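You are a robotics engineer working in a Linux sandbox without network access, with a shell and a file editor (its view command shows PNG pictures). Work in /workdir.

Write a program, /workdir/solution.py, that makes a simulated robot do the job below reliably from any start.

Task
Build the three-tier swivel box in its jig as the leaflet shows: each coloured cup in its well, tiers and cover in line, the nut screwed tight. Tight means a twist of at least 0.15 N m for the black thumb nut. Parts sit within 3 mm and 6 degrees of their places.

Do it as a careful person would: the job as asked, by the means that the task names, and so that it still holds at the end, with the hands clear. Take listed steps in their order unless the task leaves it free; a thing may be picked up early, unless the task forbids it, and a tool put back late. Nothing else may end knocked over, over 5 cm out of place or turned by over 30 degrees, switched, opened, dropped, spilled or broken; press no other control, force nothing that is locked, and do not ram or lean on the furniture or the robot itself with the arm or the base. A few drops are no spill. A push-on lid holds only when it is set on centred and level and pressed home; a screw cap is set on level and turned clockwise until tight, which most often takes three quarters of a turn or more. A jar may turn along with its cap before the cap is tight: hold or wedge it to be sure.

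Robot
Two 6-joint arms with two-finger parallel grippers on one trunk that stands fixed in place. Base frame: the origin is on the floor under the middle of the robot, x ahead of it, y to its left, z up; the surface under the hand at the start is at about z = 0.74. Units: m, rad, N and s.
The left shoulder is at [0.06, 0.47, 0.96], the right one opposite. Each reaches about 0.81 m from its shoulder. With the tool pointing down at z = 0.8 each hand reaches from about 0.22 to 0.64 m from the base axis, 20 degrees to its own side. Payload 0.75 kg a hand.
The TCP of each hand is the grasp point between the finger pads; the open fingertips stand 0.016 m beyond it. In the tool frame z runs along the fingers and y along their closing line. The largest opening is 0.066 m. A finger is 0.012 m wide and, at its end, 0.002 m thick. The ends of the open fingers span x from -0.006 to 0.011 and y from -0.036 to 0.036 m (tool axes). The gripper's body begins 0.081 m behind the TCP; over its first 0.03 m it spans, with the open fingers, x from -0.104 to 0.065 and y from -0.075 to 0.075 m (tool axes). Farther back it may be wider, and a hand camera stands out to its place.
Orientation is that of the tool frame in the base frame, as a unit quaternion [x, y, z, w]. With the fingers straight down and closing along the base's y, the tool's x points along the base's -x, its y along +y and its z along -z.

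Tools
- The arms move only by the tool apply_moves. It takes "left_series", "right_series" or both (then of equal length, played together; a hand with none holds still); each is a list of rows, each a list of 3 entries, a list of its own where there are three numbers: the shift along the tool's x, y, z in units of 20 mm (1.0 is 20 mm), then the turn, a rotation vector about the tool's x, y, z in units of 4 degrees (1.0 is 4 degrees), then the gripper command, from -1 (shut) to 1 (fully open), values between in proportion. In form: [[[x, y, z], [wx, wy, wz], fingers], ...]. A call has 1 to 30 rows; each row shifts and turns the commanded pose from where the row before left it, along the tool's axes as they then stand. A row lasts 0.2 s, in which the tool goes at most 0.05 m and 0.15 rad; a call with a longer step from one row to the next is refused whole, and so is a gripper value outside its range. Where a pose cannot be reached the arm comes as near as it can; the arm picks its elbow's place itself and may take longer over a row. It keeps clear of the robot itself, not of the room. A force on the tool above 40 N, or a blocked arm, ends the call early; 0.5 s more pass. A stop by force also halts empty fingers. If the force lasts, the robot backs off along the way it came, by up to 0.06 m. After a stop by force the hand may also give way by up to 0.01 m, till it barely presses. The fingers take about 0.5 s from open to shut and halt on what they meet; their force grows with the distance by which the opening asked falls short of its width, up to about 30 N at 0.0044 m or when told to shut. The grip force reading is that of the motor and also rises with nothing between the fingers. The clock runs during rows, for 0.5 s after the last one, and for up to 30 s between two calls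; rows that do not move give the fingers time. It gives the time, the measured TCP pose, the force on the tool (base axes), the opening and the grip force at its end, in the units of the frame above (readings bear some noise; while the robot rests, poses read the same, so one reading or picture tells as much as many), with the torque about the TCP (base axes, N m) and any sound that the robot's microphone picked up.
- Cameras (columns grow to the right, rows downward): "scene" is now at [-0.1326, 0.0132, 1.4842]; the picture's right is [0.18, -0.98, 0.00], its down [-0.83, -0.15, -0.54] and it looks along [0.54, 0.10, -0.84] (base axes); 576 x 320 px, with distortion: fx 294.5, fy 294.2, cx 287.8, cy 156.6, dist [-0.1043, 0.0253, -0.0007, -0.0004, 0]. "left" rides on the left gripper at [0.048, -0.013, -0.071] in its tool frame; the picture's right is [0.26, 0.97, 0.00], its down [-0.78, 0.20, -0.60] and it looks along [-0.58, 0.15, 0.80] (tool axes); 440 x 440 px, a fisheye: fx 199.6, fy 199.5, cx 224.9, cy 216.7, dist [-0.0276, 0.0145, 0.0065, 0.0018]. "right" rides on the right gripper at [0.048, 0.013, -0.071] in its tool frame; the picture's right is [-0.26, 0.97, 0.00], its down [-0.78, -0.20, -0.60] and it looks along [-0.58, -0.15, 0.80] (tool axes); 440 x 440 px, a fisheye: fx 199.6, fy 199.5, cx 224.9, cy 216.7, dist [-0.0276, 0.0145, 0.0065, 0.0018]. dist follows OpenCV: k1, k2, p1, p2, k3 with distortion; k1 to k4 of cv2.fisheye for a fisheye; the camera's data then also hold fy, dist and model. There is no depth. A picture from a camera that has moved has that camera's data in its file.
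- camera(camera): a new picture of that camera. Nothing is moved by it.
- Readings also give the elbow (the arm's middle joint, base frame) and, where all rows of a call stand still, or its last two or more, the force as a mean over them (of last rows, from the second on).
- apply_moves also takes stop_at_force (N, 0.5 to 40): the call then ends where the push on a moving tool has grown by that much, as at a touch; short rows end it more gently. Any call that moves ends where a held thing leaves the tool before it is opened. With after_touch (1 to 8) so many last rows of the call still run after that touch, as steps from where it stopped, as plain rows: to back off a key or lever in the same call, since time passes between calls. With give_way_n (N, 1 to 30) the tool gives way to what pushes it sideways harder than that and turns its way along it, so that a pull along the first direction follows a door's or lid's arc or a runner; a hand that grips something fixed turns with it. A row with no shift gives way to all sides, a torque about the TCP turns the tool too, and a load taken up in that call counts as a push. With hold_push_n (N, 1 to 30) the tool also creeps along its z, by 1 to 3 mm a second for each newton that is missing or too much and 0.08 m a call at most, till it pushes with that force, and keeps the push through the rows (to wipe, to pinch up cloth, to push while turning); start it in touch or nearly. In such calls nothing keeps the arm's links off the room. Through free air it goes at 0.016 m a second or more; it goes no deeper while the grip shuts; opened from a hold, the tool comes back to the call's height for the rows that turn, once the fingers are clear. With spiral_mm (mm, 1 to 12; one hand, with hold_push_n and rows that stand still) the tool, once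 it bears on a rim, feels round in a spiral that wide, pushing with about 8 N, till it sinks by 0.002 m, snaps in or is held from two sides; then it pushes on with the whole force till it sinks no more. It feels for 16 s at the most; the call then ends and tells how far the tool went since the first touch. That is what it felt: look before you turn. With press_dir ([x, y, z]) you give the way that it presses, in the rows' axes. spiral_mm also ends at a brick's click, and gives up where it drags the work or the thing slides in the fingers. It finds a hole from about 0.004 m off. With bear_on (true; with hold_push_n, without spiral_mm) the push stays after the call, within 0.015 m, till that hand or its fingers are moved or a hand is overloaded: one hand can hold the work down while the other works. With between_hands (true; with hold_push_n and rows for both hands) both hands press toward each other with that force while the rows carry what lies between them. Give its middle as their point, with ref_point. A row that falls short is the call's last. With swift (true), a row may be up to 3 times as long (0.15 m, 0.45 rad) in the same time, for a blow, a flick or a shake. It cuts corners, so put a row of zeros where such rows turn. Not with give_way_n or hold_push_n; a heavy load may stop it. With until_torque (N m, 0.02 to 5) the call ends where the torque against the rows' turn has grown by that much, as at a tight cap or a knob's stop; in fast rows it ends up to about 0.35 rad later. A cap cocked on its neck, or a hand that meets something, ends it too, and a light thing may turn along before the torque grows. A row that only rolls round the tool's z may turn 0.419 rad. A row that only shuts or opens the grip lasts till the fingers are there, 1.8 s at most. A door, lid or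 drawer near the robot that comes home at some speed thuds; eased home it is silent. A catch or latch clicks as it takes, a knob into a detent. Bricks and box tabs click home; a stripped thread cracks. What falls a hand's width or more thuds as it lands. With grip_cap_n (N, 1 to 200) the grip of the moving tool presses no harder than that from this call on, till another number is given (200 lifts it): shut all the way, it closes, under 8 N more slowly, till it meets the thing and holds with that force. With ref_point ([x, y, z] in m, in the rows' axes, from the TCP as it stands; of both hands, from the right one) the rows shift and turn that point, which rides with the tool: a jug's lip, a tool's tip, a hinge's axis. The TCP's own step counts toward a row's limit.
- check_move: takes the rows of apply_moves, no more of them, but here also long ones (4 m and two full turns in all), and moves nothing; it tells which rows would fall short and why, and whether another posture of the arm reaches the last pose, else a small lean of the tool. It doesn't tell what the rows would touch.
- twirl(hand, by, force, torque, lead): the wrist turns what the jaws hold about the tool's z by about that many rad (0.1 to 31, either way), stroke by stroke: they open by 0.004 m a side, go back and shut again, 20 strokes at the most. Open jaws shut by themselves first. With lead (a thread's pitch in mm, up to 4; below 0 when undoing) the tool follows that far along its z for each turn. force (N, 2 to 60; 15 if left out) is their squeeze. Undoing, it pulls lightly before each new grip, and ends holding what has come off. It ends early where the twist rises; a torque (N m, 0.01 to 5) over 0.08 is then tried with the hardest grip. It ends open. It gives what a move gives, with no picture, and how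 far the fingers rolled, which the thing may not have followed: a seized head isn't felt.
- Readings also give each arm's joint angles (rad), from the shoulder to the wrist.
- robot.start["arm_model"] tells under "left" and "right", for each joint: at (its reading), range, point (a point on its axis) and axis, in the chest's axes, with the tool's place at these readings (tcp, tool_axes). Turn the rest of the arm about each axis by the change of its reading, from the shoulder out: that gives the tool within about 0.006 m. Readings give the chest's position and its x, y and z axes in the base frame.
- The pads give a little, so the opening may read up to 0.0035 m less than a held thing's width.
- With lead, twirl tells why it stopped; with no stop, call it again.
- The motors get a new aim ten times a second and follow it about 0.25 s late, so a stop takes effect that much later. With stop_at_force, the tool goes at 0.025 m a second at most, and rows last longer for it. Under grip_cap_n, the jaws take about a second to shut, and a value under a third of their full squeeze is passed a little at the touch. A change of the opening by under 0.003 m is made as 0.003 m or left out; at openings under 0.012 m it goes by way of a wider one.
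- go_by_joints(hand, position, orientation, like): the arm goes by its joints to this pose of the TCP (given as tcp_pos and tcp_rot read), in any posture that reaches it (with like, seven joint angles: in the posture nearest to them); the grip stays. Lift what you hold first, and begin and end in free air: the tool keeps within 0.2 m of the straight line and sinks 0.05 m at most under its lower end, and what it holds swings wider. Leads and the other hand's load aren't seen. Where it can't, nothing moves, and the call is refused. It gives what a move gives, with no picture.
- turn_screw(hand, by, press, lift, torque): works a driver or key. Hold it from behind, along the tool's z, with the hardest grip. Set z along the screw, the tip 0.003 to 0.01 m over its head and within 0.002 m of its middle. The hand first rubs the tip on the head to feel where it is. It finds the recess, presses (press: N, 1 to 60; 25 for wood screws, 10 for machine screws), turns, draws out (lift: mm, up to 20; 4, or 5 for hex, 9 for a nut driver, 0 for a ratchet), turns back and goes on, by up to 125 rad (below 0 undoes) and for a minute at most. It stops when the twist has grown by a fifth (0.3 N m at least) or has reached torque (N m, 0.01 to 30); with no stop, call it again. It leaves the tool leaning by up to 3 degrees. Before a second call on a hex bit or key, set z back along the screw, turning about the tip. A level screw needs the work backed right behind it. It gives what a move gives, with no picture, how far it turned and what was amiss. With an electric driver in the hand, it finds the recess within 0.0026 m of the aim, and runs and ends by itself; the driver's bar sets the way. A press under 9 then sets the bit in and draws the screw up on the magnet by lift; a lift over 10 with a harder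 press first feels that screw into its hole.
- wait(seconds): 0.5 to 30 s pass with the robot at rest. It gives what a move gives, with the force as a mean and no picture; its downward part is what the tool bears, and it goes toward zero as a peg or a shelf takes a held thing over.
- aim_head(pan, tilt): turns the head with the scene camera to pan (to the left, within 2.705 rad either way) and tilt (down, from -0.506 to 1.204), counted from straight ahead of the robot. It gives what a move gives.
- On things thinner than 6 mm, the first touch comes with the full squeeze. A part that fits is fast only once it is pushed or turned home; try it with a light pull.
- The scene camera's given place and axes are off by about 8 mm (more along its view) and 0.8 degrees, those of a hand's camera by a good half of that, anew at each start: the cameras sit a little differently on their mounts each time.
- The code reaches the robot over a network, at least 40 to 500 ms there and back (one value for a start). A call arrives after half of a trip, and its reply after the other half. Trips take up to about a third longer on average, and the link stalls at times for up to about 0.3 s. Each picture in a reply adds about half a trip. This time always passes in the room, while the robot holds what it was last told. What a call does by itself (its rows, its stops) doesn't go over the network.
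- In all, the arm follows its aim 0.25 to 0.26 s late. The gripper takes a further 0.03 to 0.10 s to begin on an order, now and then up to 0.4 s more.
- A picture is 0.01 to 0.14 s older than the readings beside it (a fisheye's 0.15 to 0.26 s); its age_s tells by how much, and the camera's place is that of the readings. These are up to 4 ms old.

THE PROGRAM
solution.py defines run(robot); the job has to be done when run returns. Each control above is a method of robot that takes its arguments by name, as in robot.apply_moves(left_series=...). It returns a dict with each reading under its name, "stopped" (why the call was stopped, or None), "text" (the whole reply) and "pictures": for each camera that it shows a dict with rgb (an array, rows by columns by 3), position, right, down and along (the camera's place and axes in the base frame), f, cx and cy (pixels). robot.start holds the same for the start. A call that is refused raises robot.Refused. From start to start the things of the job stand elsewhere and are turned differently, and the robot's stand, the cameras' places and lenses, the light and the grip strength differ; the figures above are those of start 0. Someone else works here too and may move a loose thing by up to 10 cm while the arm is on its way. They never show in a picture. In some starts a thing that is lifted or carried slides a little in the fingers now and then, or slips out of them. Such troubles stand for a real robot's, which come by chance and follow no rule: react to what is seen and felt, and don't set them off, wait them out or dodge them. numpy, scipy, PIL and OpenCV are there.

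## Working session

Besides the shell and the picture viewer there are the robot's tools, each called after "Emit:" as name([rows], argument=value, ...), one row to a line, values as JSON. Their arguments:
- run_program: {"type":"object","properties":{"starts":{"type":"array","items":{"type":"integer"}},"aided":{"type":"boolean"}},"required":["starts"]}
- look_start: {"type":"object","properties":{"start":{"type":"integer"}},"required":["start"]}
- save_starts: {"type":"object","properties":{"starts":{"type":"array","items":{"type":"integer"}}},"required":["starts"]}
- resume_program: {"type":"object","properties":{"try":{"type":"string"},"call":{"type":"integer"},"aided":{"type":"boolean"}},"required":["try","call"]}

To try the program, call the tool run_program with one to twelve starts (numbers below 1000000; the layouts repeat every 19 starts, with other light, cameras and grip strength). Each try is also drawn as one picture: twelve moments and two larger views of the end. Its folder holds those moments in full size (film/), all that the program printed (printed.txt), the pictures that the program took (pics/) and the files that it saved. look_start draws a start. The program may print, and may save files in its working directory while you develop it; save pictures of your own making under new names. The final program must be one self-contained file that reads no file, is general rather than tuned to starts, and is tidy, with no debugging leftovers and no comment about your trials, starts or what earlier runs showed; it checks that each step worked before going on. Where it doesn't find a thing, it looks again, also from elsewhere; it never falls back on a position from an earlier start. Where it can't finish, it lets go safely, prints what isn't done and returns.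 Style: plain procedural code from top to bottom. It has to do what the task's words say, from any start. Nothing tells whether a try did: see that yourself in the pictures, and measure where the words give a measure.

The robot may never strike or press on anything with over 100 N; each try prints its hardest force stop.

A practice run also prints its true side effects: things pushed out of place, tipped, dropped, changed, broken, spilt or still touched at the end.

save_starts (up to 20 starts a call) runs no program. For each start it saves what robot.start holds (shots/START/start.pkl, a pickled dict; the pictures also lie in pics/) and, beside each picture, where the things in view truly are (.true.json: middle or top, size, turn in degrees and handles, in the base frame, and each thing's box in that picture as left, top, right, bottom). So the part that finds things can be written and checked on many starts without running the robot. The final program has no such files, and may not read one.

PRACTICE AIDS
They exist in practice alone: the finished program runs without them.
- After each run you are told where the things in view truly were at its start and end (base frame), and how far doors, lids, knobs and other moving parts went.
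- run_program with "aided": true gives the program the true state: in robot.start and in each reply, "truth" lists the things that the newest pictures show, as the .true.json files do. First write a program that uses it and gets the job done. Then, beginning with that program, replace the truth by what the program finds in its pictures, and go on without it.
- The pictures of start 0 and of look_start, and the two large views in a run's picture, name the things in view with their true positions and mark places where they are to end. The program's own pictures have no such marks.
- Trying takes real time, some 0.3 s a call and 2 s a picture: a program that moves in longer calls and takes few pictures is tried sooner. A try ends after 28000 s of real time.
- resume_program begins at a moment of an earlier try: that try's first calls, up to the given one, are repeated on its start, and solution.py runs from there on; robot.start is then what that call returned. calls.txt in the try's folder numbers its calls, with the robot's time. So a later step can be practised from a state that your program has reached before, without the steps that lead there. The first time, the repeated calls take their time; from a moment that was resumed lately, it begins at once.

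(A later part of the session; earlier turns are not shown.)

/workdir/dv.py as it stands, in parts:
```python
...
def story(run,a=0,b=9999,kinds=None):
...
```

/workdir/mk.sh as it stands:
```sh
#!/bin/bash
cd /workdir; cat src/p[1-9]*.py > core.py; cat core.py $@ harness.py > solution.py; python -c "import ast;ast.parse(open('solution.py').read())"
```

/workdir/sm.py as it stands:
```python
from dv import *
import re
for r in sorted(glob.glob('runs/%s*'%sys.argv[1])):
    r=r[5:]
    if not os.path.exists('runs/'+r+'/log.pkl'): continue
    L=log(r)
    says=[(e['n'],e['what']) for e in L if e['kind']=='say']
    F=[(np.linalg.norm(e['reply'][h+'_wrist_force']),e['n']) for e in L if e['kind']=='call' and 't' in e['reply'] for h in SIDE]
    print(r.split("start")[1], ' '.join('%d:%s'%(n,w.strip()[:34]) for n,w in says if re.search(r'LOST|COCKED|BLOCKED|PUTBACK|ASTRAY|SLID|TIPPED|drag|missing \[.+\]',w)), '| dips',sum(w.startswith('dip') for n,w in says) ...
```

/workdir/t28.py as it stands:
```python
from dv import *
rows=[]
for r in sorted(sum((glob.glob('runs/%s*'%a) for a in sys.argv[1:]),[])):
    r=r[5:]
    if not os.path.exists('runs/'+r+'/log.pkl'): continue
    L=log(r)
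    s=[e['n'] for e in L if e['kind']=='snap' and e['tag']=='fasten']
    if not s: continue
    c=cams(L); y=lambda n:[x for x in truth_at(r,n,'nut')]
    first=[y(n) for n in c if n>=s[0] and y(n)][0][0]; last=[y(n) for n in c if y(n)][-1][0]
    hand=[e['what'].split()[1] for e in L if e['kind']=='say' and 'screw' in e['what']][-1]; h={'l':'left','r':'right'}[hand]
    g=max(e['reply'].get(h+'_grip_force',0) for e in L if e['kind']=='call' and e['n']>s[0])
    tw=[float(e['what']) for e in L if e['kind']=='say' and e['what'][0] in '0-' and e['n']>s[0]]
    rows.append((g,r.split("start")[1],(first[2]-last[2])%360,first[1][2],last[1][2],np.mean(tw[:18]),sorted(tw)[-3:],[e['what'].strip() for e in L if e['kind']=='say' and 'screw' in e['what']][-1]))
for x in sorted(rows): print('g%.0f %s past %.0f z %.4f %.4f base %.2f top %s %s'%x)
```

Emit:
resume_program(try="033_start1011", call=154, aided=true)

```text
start 1011: the program ran to its end; ended at 323 s after 25 calls; force stops 0; side effects: none; picture: runs/034_start1011/film.png
truly, at the start (base frame, m): pale tier middle [0.518, 0.229, 0.751], turned -88.0 degrees; dark tier middle [0.632, -0.188, 0.751], turned -110.0 degrees; swivel cover middle [0.528, -0.234, 0.746], turned 100.0 degrees; little lacquered cup middle [0.461, -0.008, 0.748], turned 9.0 degrees; little lacquered cup middle [0.357, 0.113, 0.748], turned 172.0 degrees; little lacquered cup middle [0.722, 0.327, 0.748], turned 132.0 degrees; little lacquered cup middle [0.42, 0.24, 0.748], turned -52.0 degrees; little lacquered cup middle [0.436, 0.067, 0.748], turned -145.0 degrees; little lacquered cup middle [0.402, 0.185, 0.748], turned 93.0 degrees; black thumb nut middle [0.411, -0.173, 0.752], turned 179.0 degrees;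 bottom tier middle [0.55, 0.03, 0.793], turned -90.0 degrees
truly, at the end (base frame, m): pale tier middle [0.544, 0.03, 0.778], turned -83.0 degrees; dark tier middle [0.632, -0.188, 0.751], turned -110.0 degrees; swivel cover middle [0.528, -0.234, 0.746], turned 100.0 degrees; little lacquered cup middle [0.551, 0.068, 0.756], turned 51.0 degrees; little lacquered cup middle [0.551, 0.021, 0.756], turned -131.0 degrees; little lacquered cup middle [0.722, 0.327, 0.748], turned 132.0 degrees; little lacquered cup middle [0.42, 0.24, 0.748], turned -52.0 degrees; little lacquered cup middle [0.436, 0.067, 0.748], turned -145.0 degrees; little lacquered cup middle [0.402, 0.185, 0.748], turned 93.0 degrees; brass collar middle [0.644, 0.115, 0.744], turned 153.0 degrees; black thumb nut middle [0.411, -0.173, 0.752], turned 179.0 degrees; bottom tier middle [0.55, 0.03, 0.793], turned -90.0 degrees; leaflet middle [0.796, -0.005, 0.873], turned -90.0 degrees
True 2
calls 179 t 322.2 cpu 5 MB 136
```

```bash
cd /workdir; sed -i 's/LOST|COCKED|/LOST|STUCK|COCKED|/' sm.py; ./mk.sh; cp -r src src_v034; wc -l solution.py; free -m; du -sh runs; df -h /workdir | tail -1; ps aux --sort=-rss | head -5
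```

```text
2055 solution.py
               total        used        free      shared  buff/cache   available
Mem:            3984         369        3563          13         286        3615
Swap:              0           0           0
4.4G	runs
/dev/vda        252G  6.0G   76G   8% /
USER       PID %CPU %MEM    VSZ   RSS TTY      STAT START   TIME COMMAND
root         1  0.6  0.3  66252 14104 ?        S<Ll 10:03   3:30 /process_api --firecracker-init --addr 0.0.0.0:2024 --max-ws-buffer-size 32768 --block-local-connections --log-vsock-port 5002 --control-vsock-port 5001 --listen-vsock-port 2024 --tcp-readiness-only --auth-required
agent    21133  0.0  0.1   7112  4232 ?        R    19:35   0:00 ps aux --sort=-rss
agent      446  0.0  0.0   6056  3512 ?        Ss   10:04   0:00 bash /dev/fd/3
```

Emit:
run_program(starts=[1001,1011,1003,1010,1006,1013,1014,1015], aided=true)

```text
start 1001: the program ran to its end; ended at 968 s after 557 calls; force stops 0; side effects: none; picture: runs/035_start1001/film.png
truly, at the start (base frame, m): pale tier middle [0.343, -0.087, 0.751], turned -37.0 degrees; dark tier middle [0.479, -0.405, 0.751], turned 91.0 degrees; swivel cover middle [0.364, -0.291, 0.746], turned 103.0 degrees; little lacquered cup middle [0.244, -0.092, 0.748], turned -12.0 degrees; little lacquered cup middle [0.386, 0.094, 0.748], turned 69.0 degrees; little lacquered cup middle [0.245, 0.181, 0.748], turned 176.0 degrees; little lacquered cup middle [0.39, 0.196, 0.748], turned 147.0 degrees; little lacquered cup middle [0.355, 0.031, 0.748], turned -175.0 degrees; little lacquered cup middle [0.458, 0.077, 0.748], turned -3.0 degrees; brass collar middle [0.273, -0.259, 0.744], turned -17.0 degrees; black thumb nut middle [0.331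, -0.182, 0.752], turned 160.0 degrees; bottom tier middle [0.45, -0.12, 0.793], turned -90.0 degrees; leaflet middle [0.657, -0.037, 0.873], turned -98.0 degrees
truly, at the end (base frame, m): pale tier middle [0.45, -0.12, 0.778], turned -91.0 degrees; dark tier middle [0.45, -0.12, 0.801], turned -91.0 degrees; swivel cover middle [0.45, -0.12, 0.819], turned -91.0 degrees; brass collar middle [0.449, -0.171, 0.829], turned 6.0 degrees; black thumb nut middle [0.45, -0.17, 0.845], turned 114.0 degrees; grooved post middle [0.5, -0.612, 0.797], turned -90.0 degrees; grooved post middle [0.5, -0.677, 0.797], turned 0.0 degrees; stepped roof middle [0.35, -0.74, 0.769], turned -90.0 degrees
truly, parts that move: door lever turns from 0 (shut) to 40 (open) degrees: -0 at the start, -0 to -0 on the way, -0 at the end
The box is built and the nut is tight.
calls 557 t 967.4 cpu 64 MB 295

start 1011: the program ran to its end; ended at 1198 s after 701 calls; force stops 0; side effects: none; picture: runs/035_start1011/film.png
truly, at the start (base frame, m): pale tier middle [0.518, 0.229, 0.751], turned -88.0 degrees; dark tier middle [0.632, -0.188, 0.751], turned -110.0 degrees; swivel cover middle [0.528, -0.234, 0.746], turned 100.0 degrees; little lacquered cup middle [0.461, -0.008, 0.748], turned 9.0 degrees; little lacquered cup middle [0.357, 0.113, 0.748], turned 172.0 degrees; little lacquered cup middle [0.722, 0.327, 0.748], turned 132.0 degrees; little lacquered cup middle [0.42, 0.24, 0.748], turned -52.0 degrees; little lacquered cup middle [0.436, 0.067, 0.748], turned -145.0 degrees; little lacquered cup middle [0.402, 0.185, 0.748], turned 93.0 degrees; black thumb nut middle [0.411, -0.173, 0.752], turned 179.0 degrees; bottom tier middle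 [0.55, 0.03, 0.793], turned -90.0 degrees
truly, at the end (base frame, m): pale tier middle [0.55, 0.031, 0.778], turned -91.0 degrees; dark tier middle [0.55, 0.031, 0.801], turned -91.0 degrees; swivel cover middle [0.55, 0.031, 0.819], turned -90.0 degrees; brass collar middle [0.55, -0.02, 0.829], turned 167.0 degrees; black thumb nut middle [0.549, -0.02, 0.845], turned 85.0 degrees; stepped roof middle [0.45, -0.59, 0.769], turned -90.0 degrees; grooved post middle [0.6, -0.462, 0.797], turned -90.0 degrees; grooved post middle [0.6, -0.528, 0.797], turned 0.0 degrees; grooved post middle [0.6, -0.592, 0.797], turned -90.0 degrees
truly, parts that move: door lever turns from 0 (shut) to 40 (open) degrees: -0 at the start, -0 to -0 on the way, -0 at the end
The box is built and the nut is tight.
calls 701 t 1197.9 cpu 63 MB 296

start 1003: the program ran to its end; ended at 892 s after 544 calls; force stops 0; side effects: none; picture: runs/035_start1003/film.png
truly, at the start (base frame, m): pale tier middle [0.465, 0.194, 0.751], turned -66.0 degrees; dark tier middle [0.485, -0.317, 0.751], turned -97.0 degrees; swivel cover middle [0.375, -0.118, 0.746], turned -88.0 degrees; little lacquered cup middle [0.36, 0.078, 0.748], turned -66.0 degrees; little lacquered cup middle [0.541, 0.079, 0.748], turned 14.0 degrees; little lacquered cup middle [0.265, 0.007, 0.748], turned 21.0 degrees; little lacquered cup middle [0.404, 0.318, 0.748], turned -67.0 degrees; little lacquered cup middle [0.359, 0.215, 0.748], turned 106.0 degrees; little lacquered cup middle [0.33, 0.353, 0.748], turned -56.0 degrees; brass collar middle [0.531, -0.12, 0.744], turned 49.0 degrees; black thumb nut middle [0.303, -0.239, 0.752], turned 89.0 degrees; bottom tier middle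 [0.45, -0.02, 0.793], turned -90.0 degrees; leaflet middle [0.677, -0.061, 0.873], turned -89.0 degrees
truly, at the end (base frame, m): pale tier middle [0.45, -0.02, 0.778], turned -90.0 degrees; dark tier middle [0.45, -0.02, 0.801], turned -90.0 degrees; swivel cover middle [0.45, -0.02, 0.819], turned -90.0 degrees; little lacquered cup middle [0.451, 0.017, 0.802], turned 89.0 degrees; little lacquered cup middle [0.451, -0.029, 0.802], turned -30.0 degrees; brass collar middle [0.45, -0.069, 0.829], turned 76.0 degrees; black thumb nut middle [0.449, -0.07, 0.845], turned 95.0 degrees; grooved post middle [0.5, -0.512, 0.797], turned -90.0 degrees; stepped roof middle [0.35, -0.64, 0.769], turned -90.0 degrees; grooved post middle [0.5, -0.578, 0.797], turned 0.0 degrees; grooved post middle [0.5, -0.642, 0.797], turned -90.0 degrees; post holder middle [0.5, -0.61, 0.75], turned -90.0 degrees
truly, parts that move: door lever turns from 0 (shut) to 40 (open) degrees: -0 at the start, -0 to -0 on the way, -0 at the end
The box is built and the nut is tight.
calls 544 t 891.6 cpu 59 MB 298

start 1010: the program ran to its end; ended at 1078 s after 590 calls; force stops 0; side effects: none; picture: runs/035_start1010/film.png
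truly, at the start (base frame, m): pale tier middle [0.426, 0.249, 0.751], turned -21.0 degrees; dark tier middle [0.537, -0.331, 0.751], turned 8.0 degrees; swivel cover middle [0.392, -0.318, 0.746], turned 44.0 degrees; little lacquered cup middle [0.396, 0.092, 0.748], turned -22.0 degrees; little lacquered cup middle [0.262, 0.144, 0.748], turned 31.0 degrees; little lacquered cup middle [0.541, 0.036, 0.748], turned 23.0 degrees; little lacquered cup middle [0.275, -0.083, 0.748], turned -30.0 degrees; little lacquered cup middle [0.287, 0.207, 0.748], turned 85.0 degrees; little lacquered cup middle [0.502, 0.16, 0.748], turned -6.0 degrees; brass collar middle [0.543, -0.067, 0.744], turned 136.0 degrees; black thumb nut middle [0.362, -0.172, 0.752], turned 104.0 degrees; bottom tier middle [0.45, -0.07, 0.793], turned -90.0 degrees; leaflet middle [0.688, -0.065, 0.873], turned -91.0 degrees
truly, at the end (base frame, m): pale tier middle [0.45, -0.07, 0.778], turned -90.0 degrees; dark tier middle [0.45, -0.07, 0.801], turned -90.0 degrees; swivel cover middle [0.45, -0.07, 0.819], turned -90.0 degrees; brass collar middle [0.45, -0.12, 0.829], turned 124.0 degrees; black thumb nut middle [0.45, -0.12, 0.845], turned 64.0 degrees; grooved post middle [0.5, -0.562, 0.797], turned -90.0 degrees; stepped roof middle [0.35, -0.69, 0.769], turned -90.0 degrees; grooved post middle [0.5, -0.628, 0.797], turned 0.0 degrees; grooved post middle [0.5, -0.692, 0.797], turned -90.0 degrees
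truly, parts that move: door lever turns from 0 (shut) to 40 (open) degrees: -0 at the start, -0 to -0 on the way, -0 at the end
The box is built and the nut is tight.
calls 590 t 1078.0 cpu 61 MB 298

start 1006: the program ran to its end; ended at 915 s after 569 calls; force stops 0; side effects: none; picture: runs/035_start1006/film.png
truly, at the start (base frame, m): pale tier middle [0.483, -0.011, 0.751], turned -90.0 degrees; dark tier middle [0.546, -0.325, 0.751], turned -92.0 degrees; swivel cover middle [0.318, -0.294, 0.746], turned 171.0 degrees; little lacquered cup middle [0.317, -0.088, 0.748], turned 171.0 degrees; little lacquered cup middle [0.254, 0.029, 0.748], turned -100.0 degrees; little lacquered cup middle [0.424, 0.319, 0.748], turned -124.0 degrees; little lacquered cup middle [0.307, 0.21, 0.748], turned 30.0 degrees; little lacquered cup middle [0.233, -0.046, 0.748], turned -126.0 degrees; little lacquered cup middle [0.4, 0.154, 0.748], turned -16.0 degrees; brass collar middle [0.392, -0.187, 0.744], turned 153.0 degrees; black thumb nut middle [0.33, 0.145, 0.752], turned -58.0 degrees; bottom tier middle [0.4, -0.02, 0.793], turned -90.0 degrees; leaflet middle [0.63, 0.006, 0.873], turned -88.0 degrees
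truly, at the end (base frame, m): pale tier middle [0.4, -0.021, 0.778], turned -91.0 degrees; dark tier middle [0.4, -0.021, 0.801], turned -91.0 degrees; swivel cover middle [0.4, -0.021, 0.819], turned -91.0 degrees; brass collar middle [0.399, -0.071, 0.829], turned 171.0 degrees; black thumb nut middle [0.4, -0.07, 0.845], turned -58.0 degrees; grooved post middle [0.45, -0.512, 0.797], turned -90.0 degrees; grooved post middle [0.45, -0.577, 0.797], turned 0.0 degrees; stepped roof middle [0.3, -0.64, 0.769], turned -90.0 degrees; grooved post middle [0.45, -0.642, 0.797], turned -90.0 degrees; post holder middle [0.45, -0.61, 0.75], turned -90.0 degrees; grooved post middle [0.45, -0.707, 0.797], turned -180.0 degrees
The box is built and the nut is tight.
calls 569 t 914.9 cpu 65 MB 297

start 1013: the program ran to its end; ended at 1031 s after 643 calls; force stops 0; side effects: none; picture: runs/035_start1013/film.png
truly, at the start (base frame, m): pale tier middle [0.494, 0.166, 0.751], turned -102.0 degrees; dark tier middle [0.419, -0.226, 0.751], turned -101.0 degrees; swivel cover middle [0.313, -0.102, 0.746], turned 77.0 degrees; little lacquered cup middle [0.397, 0.165, 0.748], turned 149.0 degrees; little lacquered cup middle [0.477, 0.277, 0.748], turned -168.0 degrees; little lacquered cup middle [0.574, 0.126, 0.748], turned -83.0 degrees; little lacquered cup middle [0.407, -0.079, 0.748], turned -175.0 degrees; little lacquered cup middle [0.306, 0.195, 0.748], turned 151.0 degrees; little lacquered cup middle [0.557, 0.282, 0.748], turned -91.0 degrees; black thumb nut middle [0.374, 0.063, 0.752], turned -20.0 degrees; bottom tier middle [0.5, -0.02, 0.793], turned -90.0 degrees; leaflet middle [0.719, 0.058, 0.873], turned -92.0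 degrees
truly, at the end (base frame, m): pale tier middle [0.5, -0.021, 0.778], turned -91.0 degrees; dark tier middle [0.5, -0.02, 0.801], turned -91.0 degrees; swivel cover middle [0.5, -0.021, 0.819], turned -91.0 degrees; little lacquered cup middle [0.499, 0.016, 0.802], turned -157.0 degrees; little lacquered cup middle [0.498, -0.03, 0.802], turned -100.0 degrees; brass collar middle [0.499, -0.07, 0.829], turned 115.0 degrees; black thumb nut middle [0.5, -0.07, 0.845], turned -72.0 degrees; stepped roof middle [0.4, -0.64, 0.769], turned -90.0 degrees; grooved post middle [0.55, -0.512, 0.797], turned -90.0 degrees; grooved post middle [0.55, -0.578, 0.797], turned 0.0 degrees
truly, parts that move: door lever turns from 0 (shut) to 40 (open) degrees: -0 at the start, -0 to -0 on the way, -0 at the end
The box is built and the nut is tight.
calls 643 t 1031.0 cpu 60 MB 297

start 1014: the program ran to its end; ended at 1041 s after 610 calls; force stops 0; side effects: none; picture: runs/035_start1014/film.png
truly, at the start (base frame, m): pale tier middle [0.532, 0.227, 0.751], turned -171.0 degrees; dark tier middle [0.437, -0.237, 0.751], turned 84.0 degrees; swivel cover middle [0.252, -0.276, 0.746], turned -153.0 degrees; little lacquered cup middle [0.28, 0.345, 0.748], turned 71.0 degrees; little lacquered cup middle [0.257, 0.15, 0.748], turned -167.0 degrees; little lacquered cup middle [0.48, -0.042, 0.748], turned -101.0 degrees; little lacquered cup middle [0.413, -0.138, 0.748], turned 95.0 degrees; little lacquered cup middle [0.31, -0.104, 0.748], turned 101.0 degrees; little lacquered cup middle [0.285, 0.059, 0.748], turned 53.0 degrees; brass collar middle [0.264, -0.054, 0.744], turned 168.0 degrees; black thumb nut middle [0.28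, -0.161, 0.752], turned 118.0 degrees; bottom tier middle [0.4, -0.02, 0.793], turned -90.0 degrees; leaflet middle [0.632, -0.082, 0.873], turned -92.0 degrees
truly, at the end (base frame, m): pale tier middle [0.4, -0.021, 0.778], turned -91.0 degrees; dark tier middle [0.4, -0.021, 0.801], turned -91.0 degrees; swivel cover middle [0.4, -0.021, 0.819], turned -91.0 degrees; little lacquered cup middle [0.4, 0.015, 0.779], turned -34.0 degrees; little lacquered cup middle [0.4, -0.029, 0.779], turned 81.0 degrees; little lacquered cup middle [0.4, 0.016, 0.802], turned 101.0 degrees; little lacquered cup middle [0.4, -0.03, 0.802], turned 40.0 degrees; brass collar middle [0.399, -0.07, 0.829], turned 144.0 degrees; black thumb nut middle [0.399, -0.07, 0.845], turned 76.0 degrees; grooved post middle [0.45, -0.512, 0.797], turned -90.0 degrees; grooved post middle [0.45, -0.578, 0.797], turned 0.0 degrees; stepped roof middle [0.3, -0.64, 0.769], turned -90.0 degrees; grooved post middle [0.45, -0.642, 0.797], turned -90.0 degrees; post holder middle [0.45, -0.61, 0.75], turned -90.0 degrees; grooved post middle [0.45, -0.707, 0.797], turned 180.0 degrees
truly, parts that move: door lever turns from 0 (shut) to 40 (open) degrees: -0 at the start, -0 to -0 on the way, -0 at the end
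!! 56 stopped in row 3 (left hand): the held thing left the tool; the comman []
!! 72 stopped in row 3 (left hand): the held thing left the tool; the comman []
The box is built and the nut is tight.
calls 610 t 1041.2 cpu 81 MB 298

start 1015: the program ran to its end; ended at 304 s after 177 calls; force stops 0; side effects: none; picture: runs/035_start1015/film.png
truly, at the start (base frame, m): pale tier middle [0.564, 0.27, 0.751], turned -32.0 degrees; dark tier middle [0.573, -0.174, 0.751], turned 108.0 degrees; swivel cover middle [0.396, -0.34, 0.746], turned 64.0 degrees; little lacquered cup middle [0.389, 0.155, 0.748], turned 15.0 degrees; little lacquered cup middle [0.388, -0.057, 0.748], turned 6.0 degrees; little lacquered cup middle [0.441, -0.177, 0.748], turned -91.0 degrees; little lacquered cup middle [0.418, 0.084, 0.748], turned -173.0 degrees; little lacquered cup middle [0.408, 0.232, 0.748], turned -87.0 degrees; little lacquered cup middle [0.519, 0.129, 0.748], turned 106.0 degrees; brass collar middle [0.571, 0.015, 0.744], turned -113.0 degrees; black thumb nut middle [0.356, -0.159, 0.752], turned -3.0 degrees; bottom tier middle [0.5, -0.02, 0.793], turned -90.0 degrees
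truly, at the end (base frame, m): pale tier middle [0.564, 0.27, 0.751], turned -32.0 degrees; dark tier middle [0.573, -0.174, 0.751], turned 108.0 degrees; swivel cover middle [0.396, -0.34, 0.746], turned 64.0 degrees; little lacquered cup middle [0.5, 0.016, 0.756], turned -126.0 degrees; little lacquered cup middle [0.499, -0.029, 0.756], turned 27.0 degrees; little lacquered cup middle [0.441, -0.177, 0.748], turned -91.0 degrees; little lacquered cup middle [0.418, 0.084, 0.748], turned -173.0 degrees; little lacquered cup middle [0.408, 0.232, 0.748], turned -87.0 degrees; little lacquered cup middle [0.519, 0.129, 0.748], turned 106.0 degrees; black thumb nut middle [0.356, -0.159, 0.752], turned -3.0 degrees; stepped roof middle [0.4, -0.64, 0.769], turned -90.0 degrees; grooved post middle [0.55, -0.512, 0.797], turned -90.0 degrees; grooved post middle [0.55, -0.578, 0.797], turned 0.0 degrees; grooved post middle [0.55, -0.642, 0.797], turned -90.0 degrees
truly, parts that move: door lever turns from 0 (shut) to 40 (open) degrees: -0 at the start, -0 to -0 on the way, -0 at the end
Traceback (most recent call last):
  File "solution.py", line 1960, in run
    build(job)
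    ~~~~~^^^^^
  File "solution.py", line 1913, in build
    install(job, name, x, level)
    ~~~~~~~^^^^^^^^^^^^^^^^^^^^^
  File "solution.py", line 1905, in install
    raise RuntimeError(f"the {name} was lost too often")
RuntimeError: the pale tier was lost too often

Stopped: the pale tier was lost too often. Not done: putting in the pale tier, putting in the green cup, putting in the orange cup, putting in the dark tier, putting in the blue cup, putting in the purple cup, putting in the cover, putting in the collar, putting in the nut, tightening the nut.
calls 177 t 304.4 cpu 55 MB 297
```

```bash
cd /workdir; python sm.py 035; python t28.py 035; python -c "
from dv import *
story('035_start1015')" | tail -60
```

```text
1001  | dips 7 legs 13 F31@468
1003  | dips 9 legs 11 F34@478
1006 230:COCKED0.67[5.4,-1.1,7.2] | dips 7 legs 12 F29@168
1010  | dips 6 legs 13 F27@257
1011  | dips 8 legs 13 F34@611
1013 60:COCKED0.80[3.4,4.9,7.0] 305:SLID[0.3,-0.4,-0.5][-0.0,3.5,-0.0] | dips 10 legs 12 F32@568
1014 41:LOST 56:LOST 72:LOST 255:SLID[4.5,0.6,-10.4][-0.4,-14.4,-0. | dips 9 legs 16 F30@6
1015 62:COCKED0.76[-2.6,2.3,5.8] 81:drag left [0.1,-0.8,-0.6] [-15.6,8 96:LOST 103:LOST 110:LOST 117:LOST 124:LOST 131:LOST 138:LOST 145:LOST 152:LOST 159:LOST 166:LOST 173:LOST | dips 0 legs 14 F25@60
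g22 1010 past 37 z 0.8510 0.8450 base 0.07 top [0.24, 0.28, 0.31] screw r t0 240
g23 1014 past 35 z 0.8510 0.8450 base 0.06 top [0.26, 0.28, 0.28] screw r t0 240
g28 1013 past 36 z 0.8510 0.8450 base 0.00 top [0.26, 0.27, 0.29] screw r t18 135
g30 1011 past 54 z 0.8510 0.8450 base -0.07 top [0.29, 0.3, 0.32] screw r t36 80
g33 1006 past 37 z 0.8510 0.8450 base 0.05 top [0.26, 0.3, 0.32] screw r t0 240
g34 1001 past 36 z 0.8510 0.8450 base 0.07 top [0.28, 0.3, 0.3] screw r t0 240
g34 1003 past 48 z 0.8510 0.8450 base 0.06 top [0.33, 0.35, 0.39] screw r t0 240
 missing []
38 red cup l  t-24 c1.7: p0.82/2.7,-2.2 p0.81/0.3,-1.3 p0.75/0.2,0.0 G[0.6,-0.9,1.0] L@58[-1.6,-0.1,6.2] D[0.9,-1.4,0.8] COCKED0.76[-2.6,2.3,5.8]
62 yellow cup l  t30 c1.9: p0.77/1.8,-0.6 p0.76/0.9,0.2 p0.75/0.2,0.7 G[1.1,-0.5,-1.2] L@77[-0.1,-0.6,11.5] D[-0.5,0.2,0.4] home0.64[-0.3,0.5,0.3] 
drag left [0.1,-0.8,-0.6] [-15.6,88.6,0.0] p0.00/0.0,0.0 D[2.0,-0.5,2.1] p0.00/0.0,0.0 D[1.0,-0.0,4.7] D[-0.2,-2.6,5.7]
91 pale tier l STAGE t0 c2.2: p0.61/1.3,-0.0 p0.00/0.0,0.0 LOST
100 pale tier l STAGE t0 c2.2: p0.00/0.0,0.0 LOST
107 pale tier l STAGE t0 c2.2: p0.00/0.0,0.0 LOST
114 pale tier l STAGE t0 c2.2: p0.00/0.0,0.0 LOST
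121 pale tier l STAGE t0 c2.2: p0.00/0.0,0.0 LOST
128 pale tier l STAGE t0 c2.2: p0.00/0.0,0.0 LOST
135 pale tier l STAGE t0 c2.2: p0.00/0.0,0.0 LOST
142 pale tier l STAGE t0 c2.2: p0.05/2.6,0.0 LOST
149 pale tier l STAGE t0 c2.2: p0.00/0.0,0.0 LOST
156 pale tier l STAGE t0 c2.2: p0.00/0.0,0.0 LOST
163 pale tier l STAGE t0 c2.2: p0.00/0.0,0.0 LOST
170 pale tier l STAGE t0 c2.2: p0.00/0.0,0.0 LOST
```

```bash
cd /workdir; cat dv.py; wc -l src/*; cat src/p9d_task.py
```

```text
import pickle, json, glob, os, sys
from core import *
import core
core.note=core.say=core.snapshot=lambda *a,**k:None
core.f1=lambda v,k=1000: np.round(np.asarray(v)*k,1).tolist()
np.set_printoptions(precision=4, suppress=True, linewidth=170)
def read_pose(reply,hand): return frame(reply[hand+'_tcp_pos'],Rotation.from_quat(reply[hand+'_tcp_rot']).as_matrix())
def rundir(run): return sorted(glob.glob(f'/workdir/runs/{run}*'))[0] if not os.path.isdir(f'/workdir/runs/{run}') else f'/workdir/runs/{run}'
import functools
@functools.lru_cache(8)
def log(run): return pickle.load(open(rundir(run)+'/log.pkl','rb'))
def pic(run,call):
    c=cams(log(run)); f=sorted(glob.glob(rundir(run)+'/pics/*.png'),key=lambda f:int(os.path.basename(f).split('_')[0]))[c.index(call)-len(c)]; p=json.load(open(f[:-4]+'.json')); p['rgb']=cv2.imread(f)[:,:,::-1].copy(); p['call']=call; p['name']=f.split('_')[-1][:-4]; return p
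def save(im,name='a'): cv2.imwrite(f'/workdir/v/{name}.png',np.ascontiguousarray(im[:,:,::-1]) if im.ndim==3 else im)
def grid(ims,n,labels=None,name='a'):
    ims=[np.ascontiguousarray(i).copy() for i in ims]
    for k,i in enumerate(ims): cv2.putText(i,str(k if labels is None else labels[k]),(3,14),0,0.45,(255,255,0),1,cv2.LINE_AA)
    while len(ims)%n: ims.append(ims[0]*0)
    save(np.vstack([np.hstack(ims[i:i+n]) for i in range(0,len(ims),n)]),name)
def show(p,fits=(),s=1,crop=None,centre=None):
    im=cv2.resize(p['rgb'],None,fx=s,fy=s,interpolation=cv2.INTER_CUBIC); allv=[]
    for f in fits:
        if f is None: continue
        uv=project(p,at(f['pose'],f['points'])); allv.append(uv)
        for q,w in zip(uv,f['weights']): cv2.circle(im,tuple(np.round(((q+.5)*s-.5)*16).astype(int)),10,(0,255,0) if w>0.5 else (255,0,255),-1,cv2.LINE_AA,4)
    if crop:
        if centre is None: uv=np.vstack(allv) if allv else np.array([[225,217]]); centre=(uv.min(0)+uv.max(0))/2
        im=cv2.getRectSubPix(im,(crop,crop),(float(round(centre[0]*s)),float(round(centre[1]*s))))
    return np.ascontiguousarray(im[::-1,::-1]) if p['model']=='fisheye' else im
def fits(L,call): return [e['fit'] for e in L if e['kind']=='fit' and e['call']==call]
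def cams(L): return [e['n'] for e in L if e['kind']=='call' and e['name']=='camera']
def view(run,calls,n=3,s=1,crop=None,over=True,centre=None):
    L=log(run); grid([show(pic(run,c),fits(L,c) if over else [],s,crop,centre) for c in calls],n,calls)
def snap(run,tag): return pickle.loads([e for e in log(run) if e['kind']=='snap' and e['tag']==tag][-1]['data'])
def flat(p,x0,x1,y0,y1,res,z=0.745):
    X,Y=np.meshgrid(np.arange(x1,x0,-res),np.arange(y1,y0,-res),indexing='ij'); P=at(inv(p['pose']),np.dstack([X,Y,0*X+z])); uv=project(p,P).astype(np.float32)
    return cv2.remap(p['rgb'],uv,None,cv2.INTER_LINEAR)*(in_view(p,uv)&(P[...,2]>0))[...,None].astype(np.uint8)
def survey(run):
    L=log(run); return [dict(pic(run,e['picture']['call']),**e['picture']) for e in L if e['kind']=='survey']
def trace(run,a,b,hand=None):
    for e in log(run):
        if e['kind']=='call' and a<=e['n']<=b:
            r=e['reply']
            if 't' not in r: print(e['n'],e['name']); continue
            h=hand or next((k[:-7] for k in e['args'] if k.endswith('_series')),e['args'].get('hand','right')); rows=e['args'].get(h+'_series',[])
            q=np.delete(r[h+'_joint angles'],2); T=read_pose(r,h); w=at(T,(0,0,-WRIST_TO_TCP))-shoulder(h)
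            print(e['n'],e['name'][:5],h[0],len(rows),'t%.1f'%r['t'],(T[:3,3]*1000).round(1).tolist(),'q',q.round(2).tolist(),'span %.3f'%np.linalg.norm(w),'F',np.round(r[h+'_wrist_force']).astype(int).tolist(),'M',r[h+'_ft_torque'],'w',r[h+'_gripper_width'],'STOP' if r['stopped'] else '')
def lags(run,hand,a=0,b=9999,start=None):
    """replay commanded poses; returns list of (n, q_cmd, q_read)"""
    s=int(run.split('start')[1].split('_')[0]); out=[]; c=None
    for e in log(run):
        if e['kind']=='first': c=read_pose(e['reply'],hand)
    if c is None: c=read_pose(pickle.load(open(f'/workdir/shots/{s}/start.pkl','rb')),hand)
    for e in log(run):
        if e['kind']!='call' or 't' not in e['reply']: continue
        rows=e['args'].get(hand+'_series',[])
        for r in rows: c=c@nudge(np.r_[np.array(r[0])*.02,np.array(r[1])*4*DEG])
        arm={'hand':hand}; note_readings(arm,e['reply'])
        if e['reply']['stopped'] and rows: c=read_pose(e['reply'],hand)
        if rows and a<=e['n']<=b: out.append((e['n'],inverse(hand,c),arm['q'],len(rows)))
    return out
f1=lambda v,k=1000: np.round(np.asarray(v)*k,1).tolist()
def story(run,a=0,b=9999,kinds=None):
    o=''
    for e in log(run):
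        if not a<=e.get('n',0)<=b or (kinds and e['kind'] not in kinds): continue
        k=e['kind']
        if k=='leg': g=e['leg']; o+='\n%d %s %s %s t%.0f c%.1f:'%(e['n'],e['name'],g['hand'][0],'' if g['final'] else 'STAGE',-np.arcsin((g['to']@g['grasp'])[2,0])/DEG,g['cost'])
        elif k=='part': o+=' p%.2f/%.1f,%.1f'%(e['score'],np.hypot(*e['moved'][:2])*1000,e['moved'][2]*1000)
        elif k=='grasp': o+=' G%s'%f1(e['miss'])
        elif k=='lined': o+=' L@%d%s'%(e['n'],f1(e['miss']))
        elif k=='dip': o+=' dip%.1f%s'%(e['sunk']*1000,f1(e['miss'][:2]))
        elif k=='down': o+=' D%s'%f1(e['miss'])
        elif k=='say': o+=' '+e['what']
    print(o.replace(', ',','))
def truth_at(run,n,name=None):
    t=None
    for e in log(run):
        if e['kind']=='call' and e['n']<=n and e['reply'].get('truth'): t=e['reply']['truth']
    t=t['things'] if isinstance(t,dict) else t
    return [(x['name'][-9:],x['centre'],x['yaw'],x['tilt']) for x in t if name is None or name in x['name']]
def text(run,n): return [e['text'] for e in log(run) if e['kind']=='call' and e['n']==n][0]
def incs(run,hand,a,b):
    Z=lags(run,hand)
    for p,c in zip(Z,Z[1:]):
        if a<=c[0]<=b: print(c[0],c[3],'cmd',np.round((c[1]-p[1])*1000).astype(int),'got',np.round((c[2]-p[2])*1000).astype(int),'lag',np.round((c[2]-c[1]-sag(hand,c[2]))*1000).astype(int),'d',f1(forward(hand,c[2])[0][:3,3]-forward(hand,p[2])[0][:3,3]))
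def hand_blocks(e,opening):
    seat=inv(e['cam'])@e['tool']
    return [(seat,PALM_SOLID)]+[(seat@shift(y=side*opening/2),pl) for side in(-1,1) for pl in FINGER_SOLIDS[side]]
def cases(runs,what,near=0.16):
    """(picture, fit entry, blocks, held) for close sightings of a kind"""
    out=[]
    for run in runs:
        L=log(run); last=None; done=set()
        for e in L:
            if e['kind']=='call' and 't' in e['reply']: last=e['reply']
            if e['kind']=='fit' and e['what']==what and e['fit'] and e['fit']['score']>0.55 and e['call'] not in done and np.linalg.norm(e['fit']['pose'][:3,3])<near:
                done.add(e['call']); p=pic(run,e['call']); p['pose']=e['cam']; p['tool']=e['tool']; h=p['name']
                out.append((p,e,hand_blocks(e,last[h+'_gripper_width']),last[h+'_grip_force']>10))
    return out
TN={'tier':'tier','cover':'cover','collar':'collar','nut':'nut','cup':'cup'}
def true_near(run,n,pos,kind):
    t=None
    for e in log(run):
        if e['kind']=='call' and e['n']==n: t=e['reply'].get('truth')
    if not t: return None
    t=t['things'] if isinstance(t,dict) else t
    t=[x for x in t if kind in x['name'] and 'bottom' not in x['name']]
    return min(t,key=lambda x:np.linalg.norm(np.array(x['centre'])-pos),default=None)
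def w2t(run):
    """world (program) -> true base frame"""
    jig=snap(run,'surveyed')['jig']; t=[x for x in truth_at(run,cams(log(run))[1],'bottom')][0]
    return upright(*t[1][:2],TABLE,t[2]*DEG)@inv(jig)
  169 src/p1_frames.py
  108 src/p2_shapes.py
  187 src/p3_track.py
  146 src/p4_move.py
   70 src/p5_calib.py
  152 src/p6_find.py
  281 src/p7_plan.py
  180 src/p8_look.py
  145 src/p9a_hand.py
  264 src/p9b_box.py
  116 src/p9c_nut.py
  152 src/p9d_task.py
 1970 total
# ---------------------------------------------------------------- the job

STEPS = [("red cup", FAR_WELL_X, 0), ("yellow cup", NEAR_WELL_X, 0), ("pale tier", 0, 0),
         ("green cup", FAR_WELL_X, 1), ("orange cup", NEAR_WELL_X, 1), ("dark tier", 0, 1),
         ("blue cup", FAR_WELL_X, 2), ("purple cup", NEAR_WELL_X, 2), ("cover", 0, 2),
         ("collar", POST_X, 3), ("nut", POST_X, 4)]
NOWHERE = shift(2, 0, TABLE)


def find(job, name):
    """The part, looked for first if it isn't known where it is."""
    part = job["parts"][name]
    if part["pose"] is None:
        if not look_for(job, name, part["near"]):
            raise RuntimeError(f"the {name} is nowhere to be seen")
        job["ground"] = ground_heights(job)
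    return part


def set_aside(job, name):
    """Move a loose part to a free spot; False if there is no way to."""
    for _ in range(3):
        part = find(job, name)
        leg = plan_aside(job, part)
        if leg is None:
            break
        note("leg", name=name, leg=leg)  # dbg
        arm = use(job, leg["hand"])
        if pick(job, arm, part, leg) and put_down(job, arm, leg["to"]):
            return True
    return False


def make_room(job, name, moved):
    """Set aside the nearest loose neighbour of a part that hasn't been moved for it yet, or else drag the part out."""
    distances = {other: cdist(*[at(job["parts"][which]["pose"], part_cloud(job["parts"][which]["kind"]))
                                for which in (name, other)]).min()
                 for other, part in job["parts"].items() if part["pose"] is not None and not part["placed"]}
    for other in sorted(distances, key=distances.get):
        if other != name and other not in moved and distances[other] < 0.1:
            moved.add(other)
            if set_aside(job, other):
                return
    if not drag_out(job, find(job, name)):
        raise RuntimeError(f"the {name} is out of reach")


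def fetch_out(job, name, level):
    """Get a part away from the jig if the box would wall it in at this level."""
    for _ in range(3):
        if not hemmed_in(job, job["parts"][name], level) or set_aside(job, name) or not drag_out(job, find(job, name)):
            return
        find(job, name)


def goal_of(job, kind, x, level):
    """Where a part is let go, and how far above that the hand has to start."""
    if kind == "cup":
        return in_well(job, x, level), 0.022
    height = POST_TOP - NUT_LEAD if kind == "nut" else LEVELS[level]
    return on_post(job, kind, height, CLEAR_OF_STOP), (POST_TOP - height + 20) * MM


def install(job, name, x, level):
    """Fetch one part and put it in its place, starting over whenever it gets lost."""
    moved = set()
    for _ in range(12):
        part = find(job, name)
        leg = plan(job, part, *goal_of(job, part["kind"], x, level))
        if leg is None:
            snapshot("noplan", job)  # dbg
            make_room(job, name, moved)
            continue
        note("leg", name=name, leg=leg)  # dbg
        snapshot("leg", job)  # dbg
        arm = use(job, leg["hand"])
        if not pick(job, arm, part, leg):
            continue
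        if not leg["final"]:
            put_down(job, arm, leg["to"])
        elif part["kind"] == "cup":
            part["placed"] = put_in_well(job, arm, name, leg, x, level)
        else:
            part["placed"] = put_on_post(job, arm, leg)
        if part["placed"]:
            return
    raise RuntimeError(f"the {name} was lost too often")


def build(job):
    """Put all parts in, in their order; what the growing box would wall in is fetched out beforehand."""
    for index, (name, x, level) in enumerate(STEPS):
        for later, _, _ in STEPS[index + 1:] if name in SLABS else []:
            fetch_out(job, later, level + 1)
        install(job, name, x, level)


def fasten(job):
    """Run the nut nearly down, bring the tiers in line while they still swivel, and tighten it."""
    snapshot("fasten", job)  # dbg
    run_down(job)
    for _ in range(3):
        square_up(job)
        if not out_of_line(job):
            break
    snapshot("tighten", job)  # dbg
    job["twists"] = []
    if screw(job, FREE_TURNS + 4) > LEVELS[4] + 2.5 or not is_tight(job):
        raise RuntimeError("the nut is not felt and seen to be tight")
    job["tight"] = True
    askew = out_of_line(job)
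    if askew:
        raise RuntimeError("not seen in line: " + ", ".join(askew))


def let_go(job, arm):
    """Set down what the hand still holds, open it and take it clear."""
    try:
        if arm["held"]:
            put_down(job, arm, arm["held"]["pose"])
        if not arm["parked"]:
            set_fingers(arm, FULL_OPENING)
            park(job, arm)
    except (RuntimeError, job["robot"].Refused) as trouble:
        print(f"The {arm['hand']} hand is not clear: {trouble}.")


def run(robot):
    job = {"robot": robot, "arms": {hand: new_arm(robot, hand) for hand in SIDE}, "jig": NOWHERE,
           "table": np.zeros(MAP_SIZE, bool), "ground": np.full(MAP_SIZE, TABLE, np.float32), "parts": {},
           "turns": 0.0, "twists": [], "tight": False}
    for name, _, _ in STEPS:
        job["parts"][name] = {"kind": name.split()[-1], "pose": None, "placed": False, "put back": 0, "blocked": 0,
                              "near": np.array([0.45, 0, TABLE])}
    try:
        for hand, arm in job["arms"].items():
            fit_mount(arm, robot.start["pictures"][hand])
            park(job, arm)
        survey(job)
        snapshot("surveyed", job)  # dbg
        say("missing %s" % [name for name, part in job["parts"].items() if part["pose"] is None])  # dbg
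        build(job)
        fasten(job)
        print("The box is built and the nut is tight.")
    except Exception as trouble:
        snapshot("trouble", job)  # dbg
        print(traceback.format_exc()[-700:])  # dbg
        left = [f"putting in the {name}" for name, part in job["parts"].items() if not part["placed"]]
        left.append("lining up the tiers" if job["tight"] else "tightening the nut")
        print(f"Stopped: {trouble}. Not done: {', '.join(left)}.")
    for arm in job["arms"].values():
        let_go(job, arm)
```

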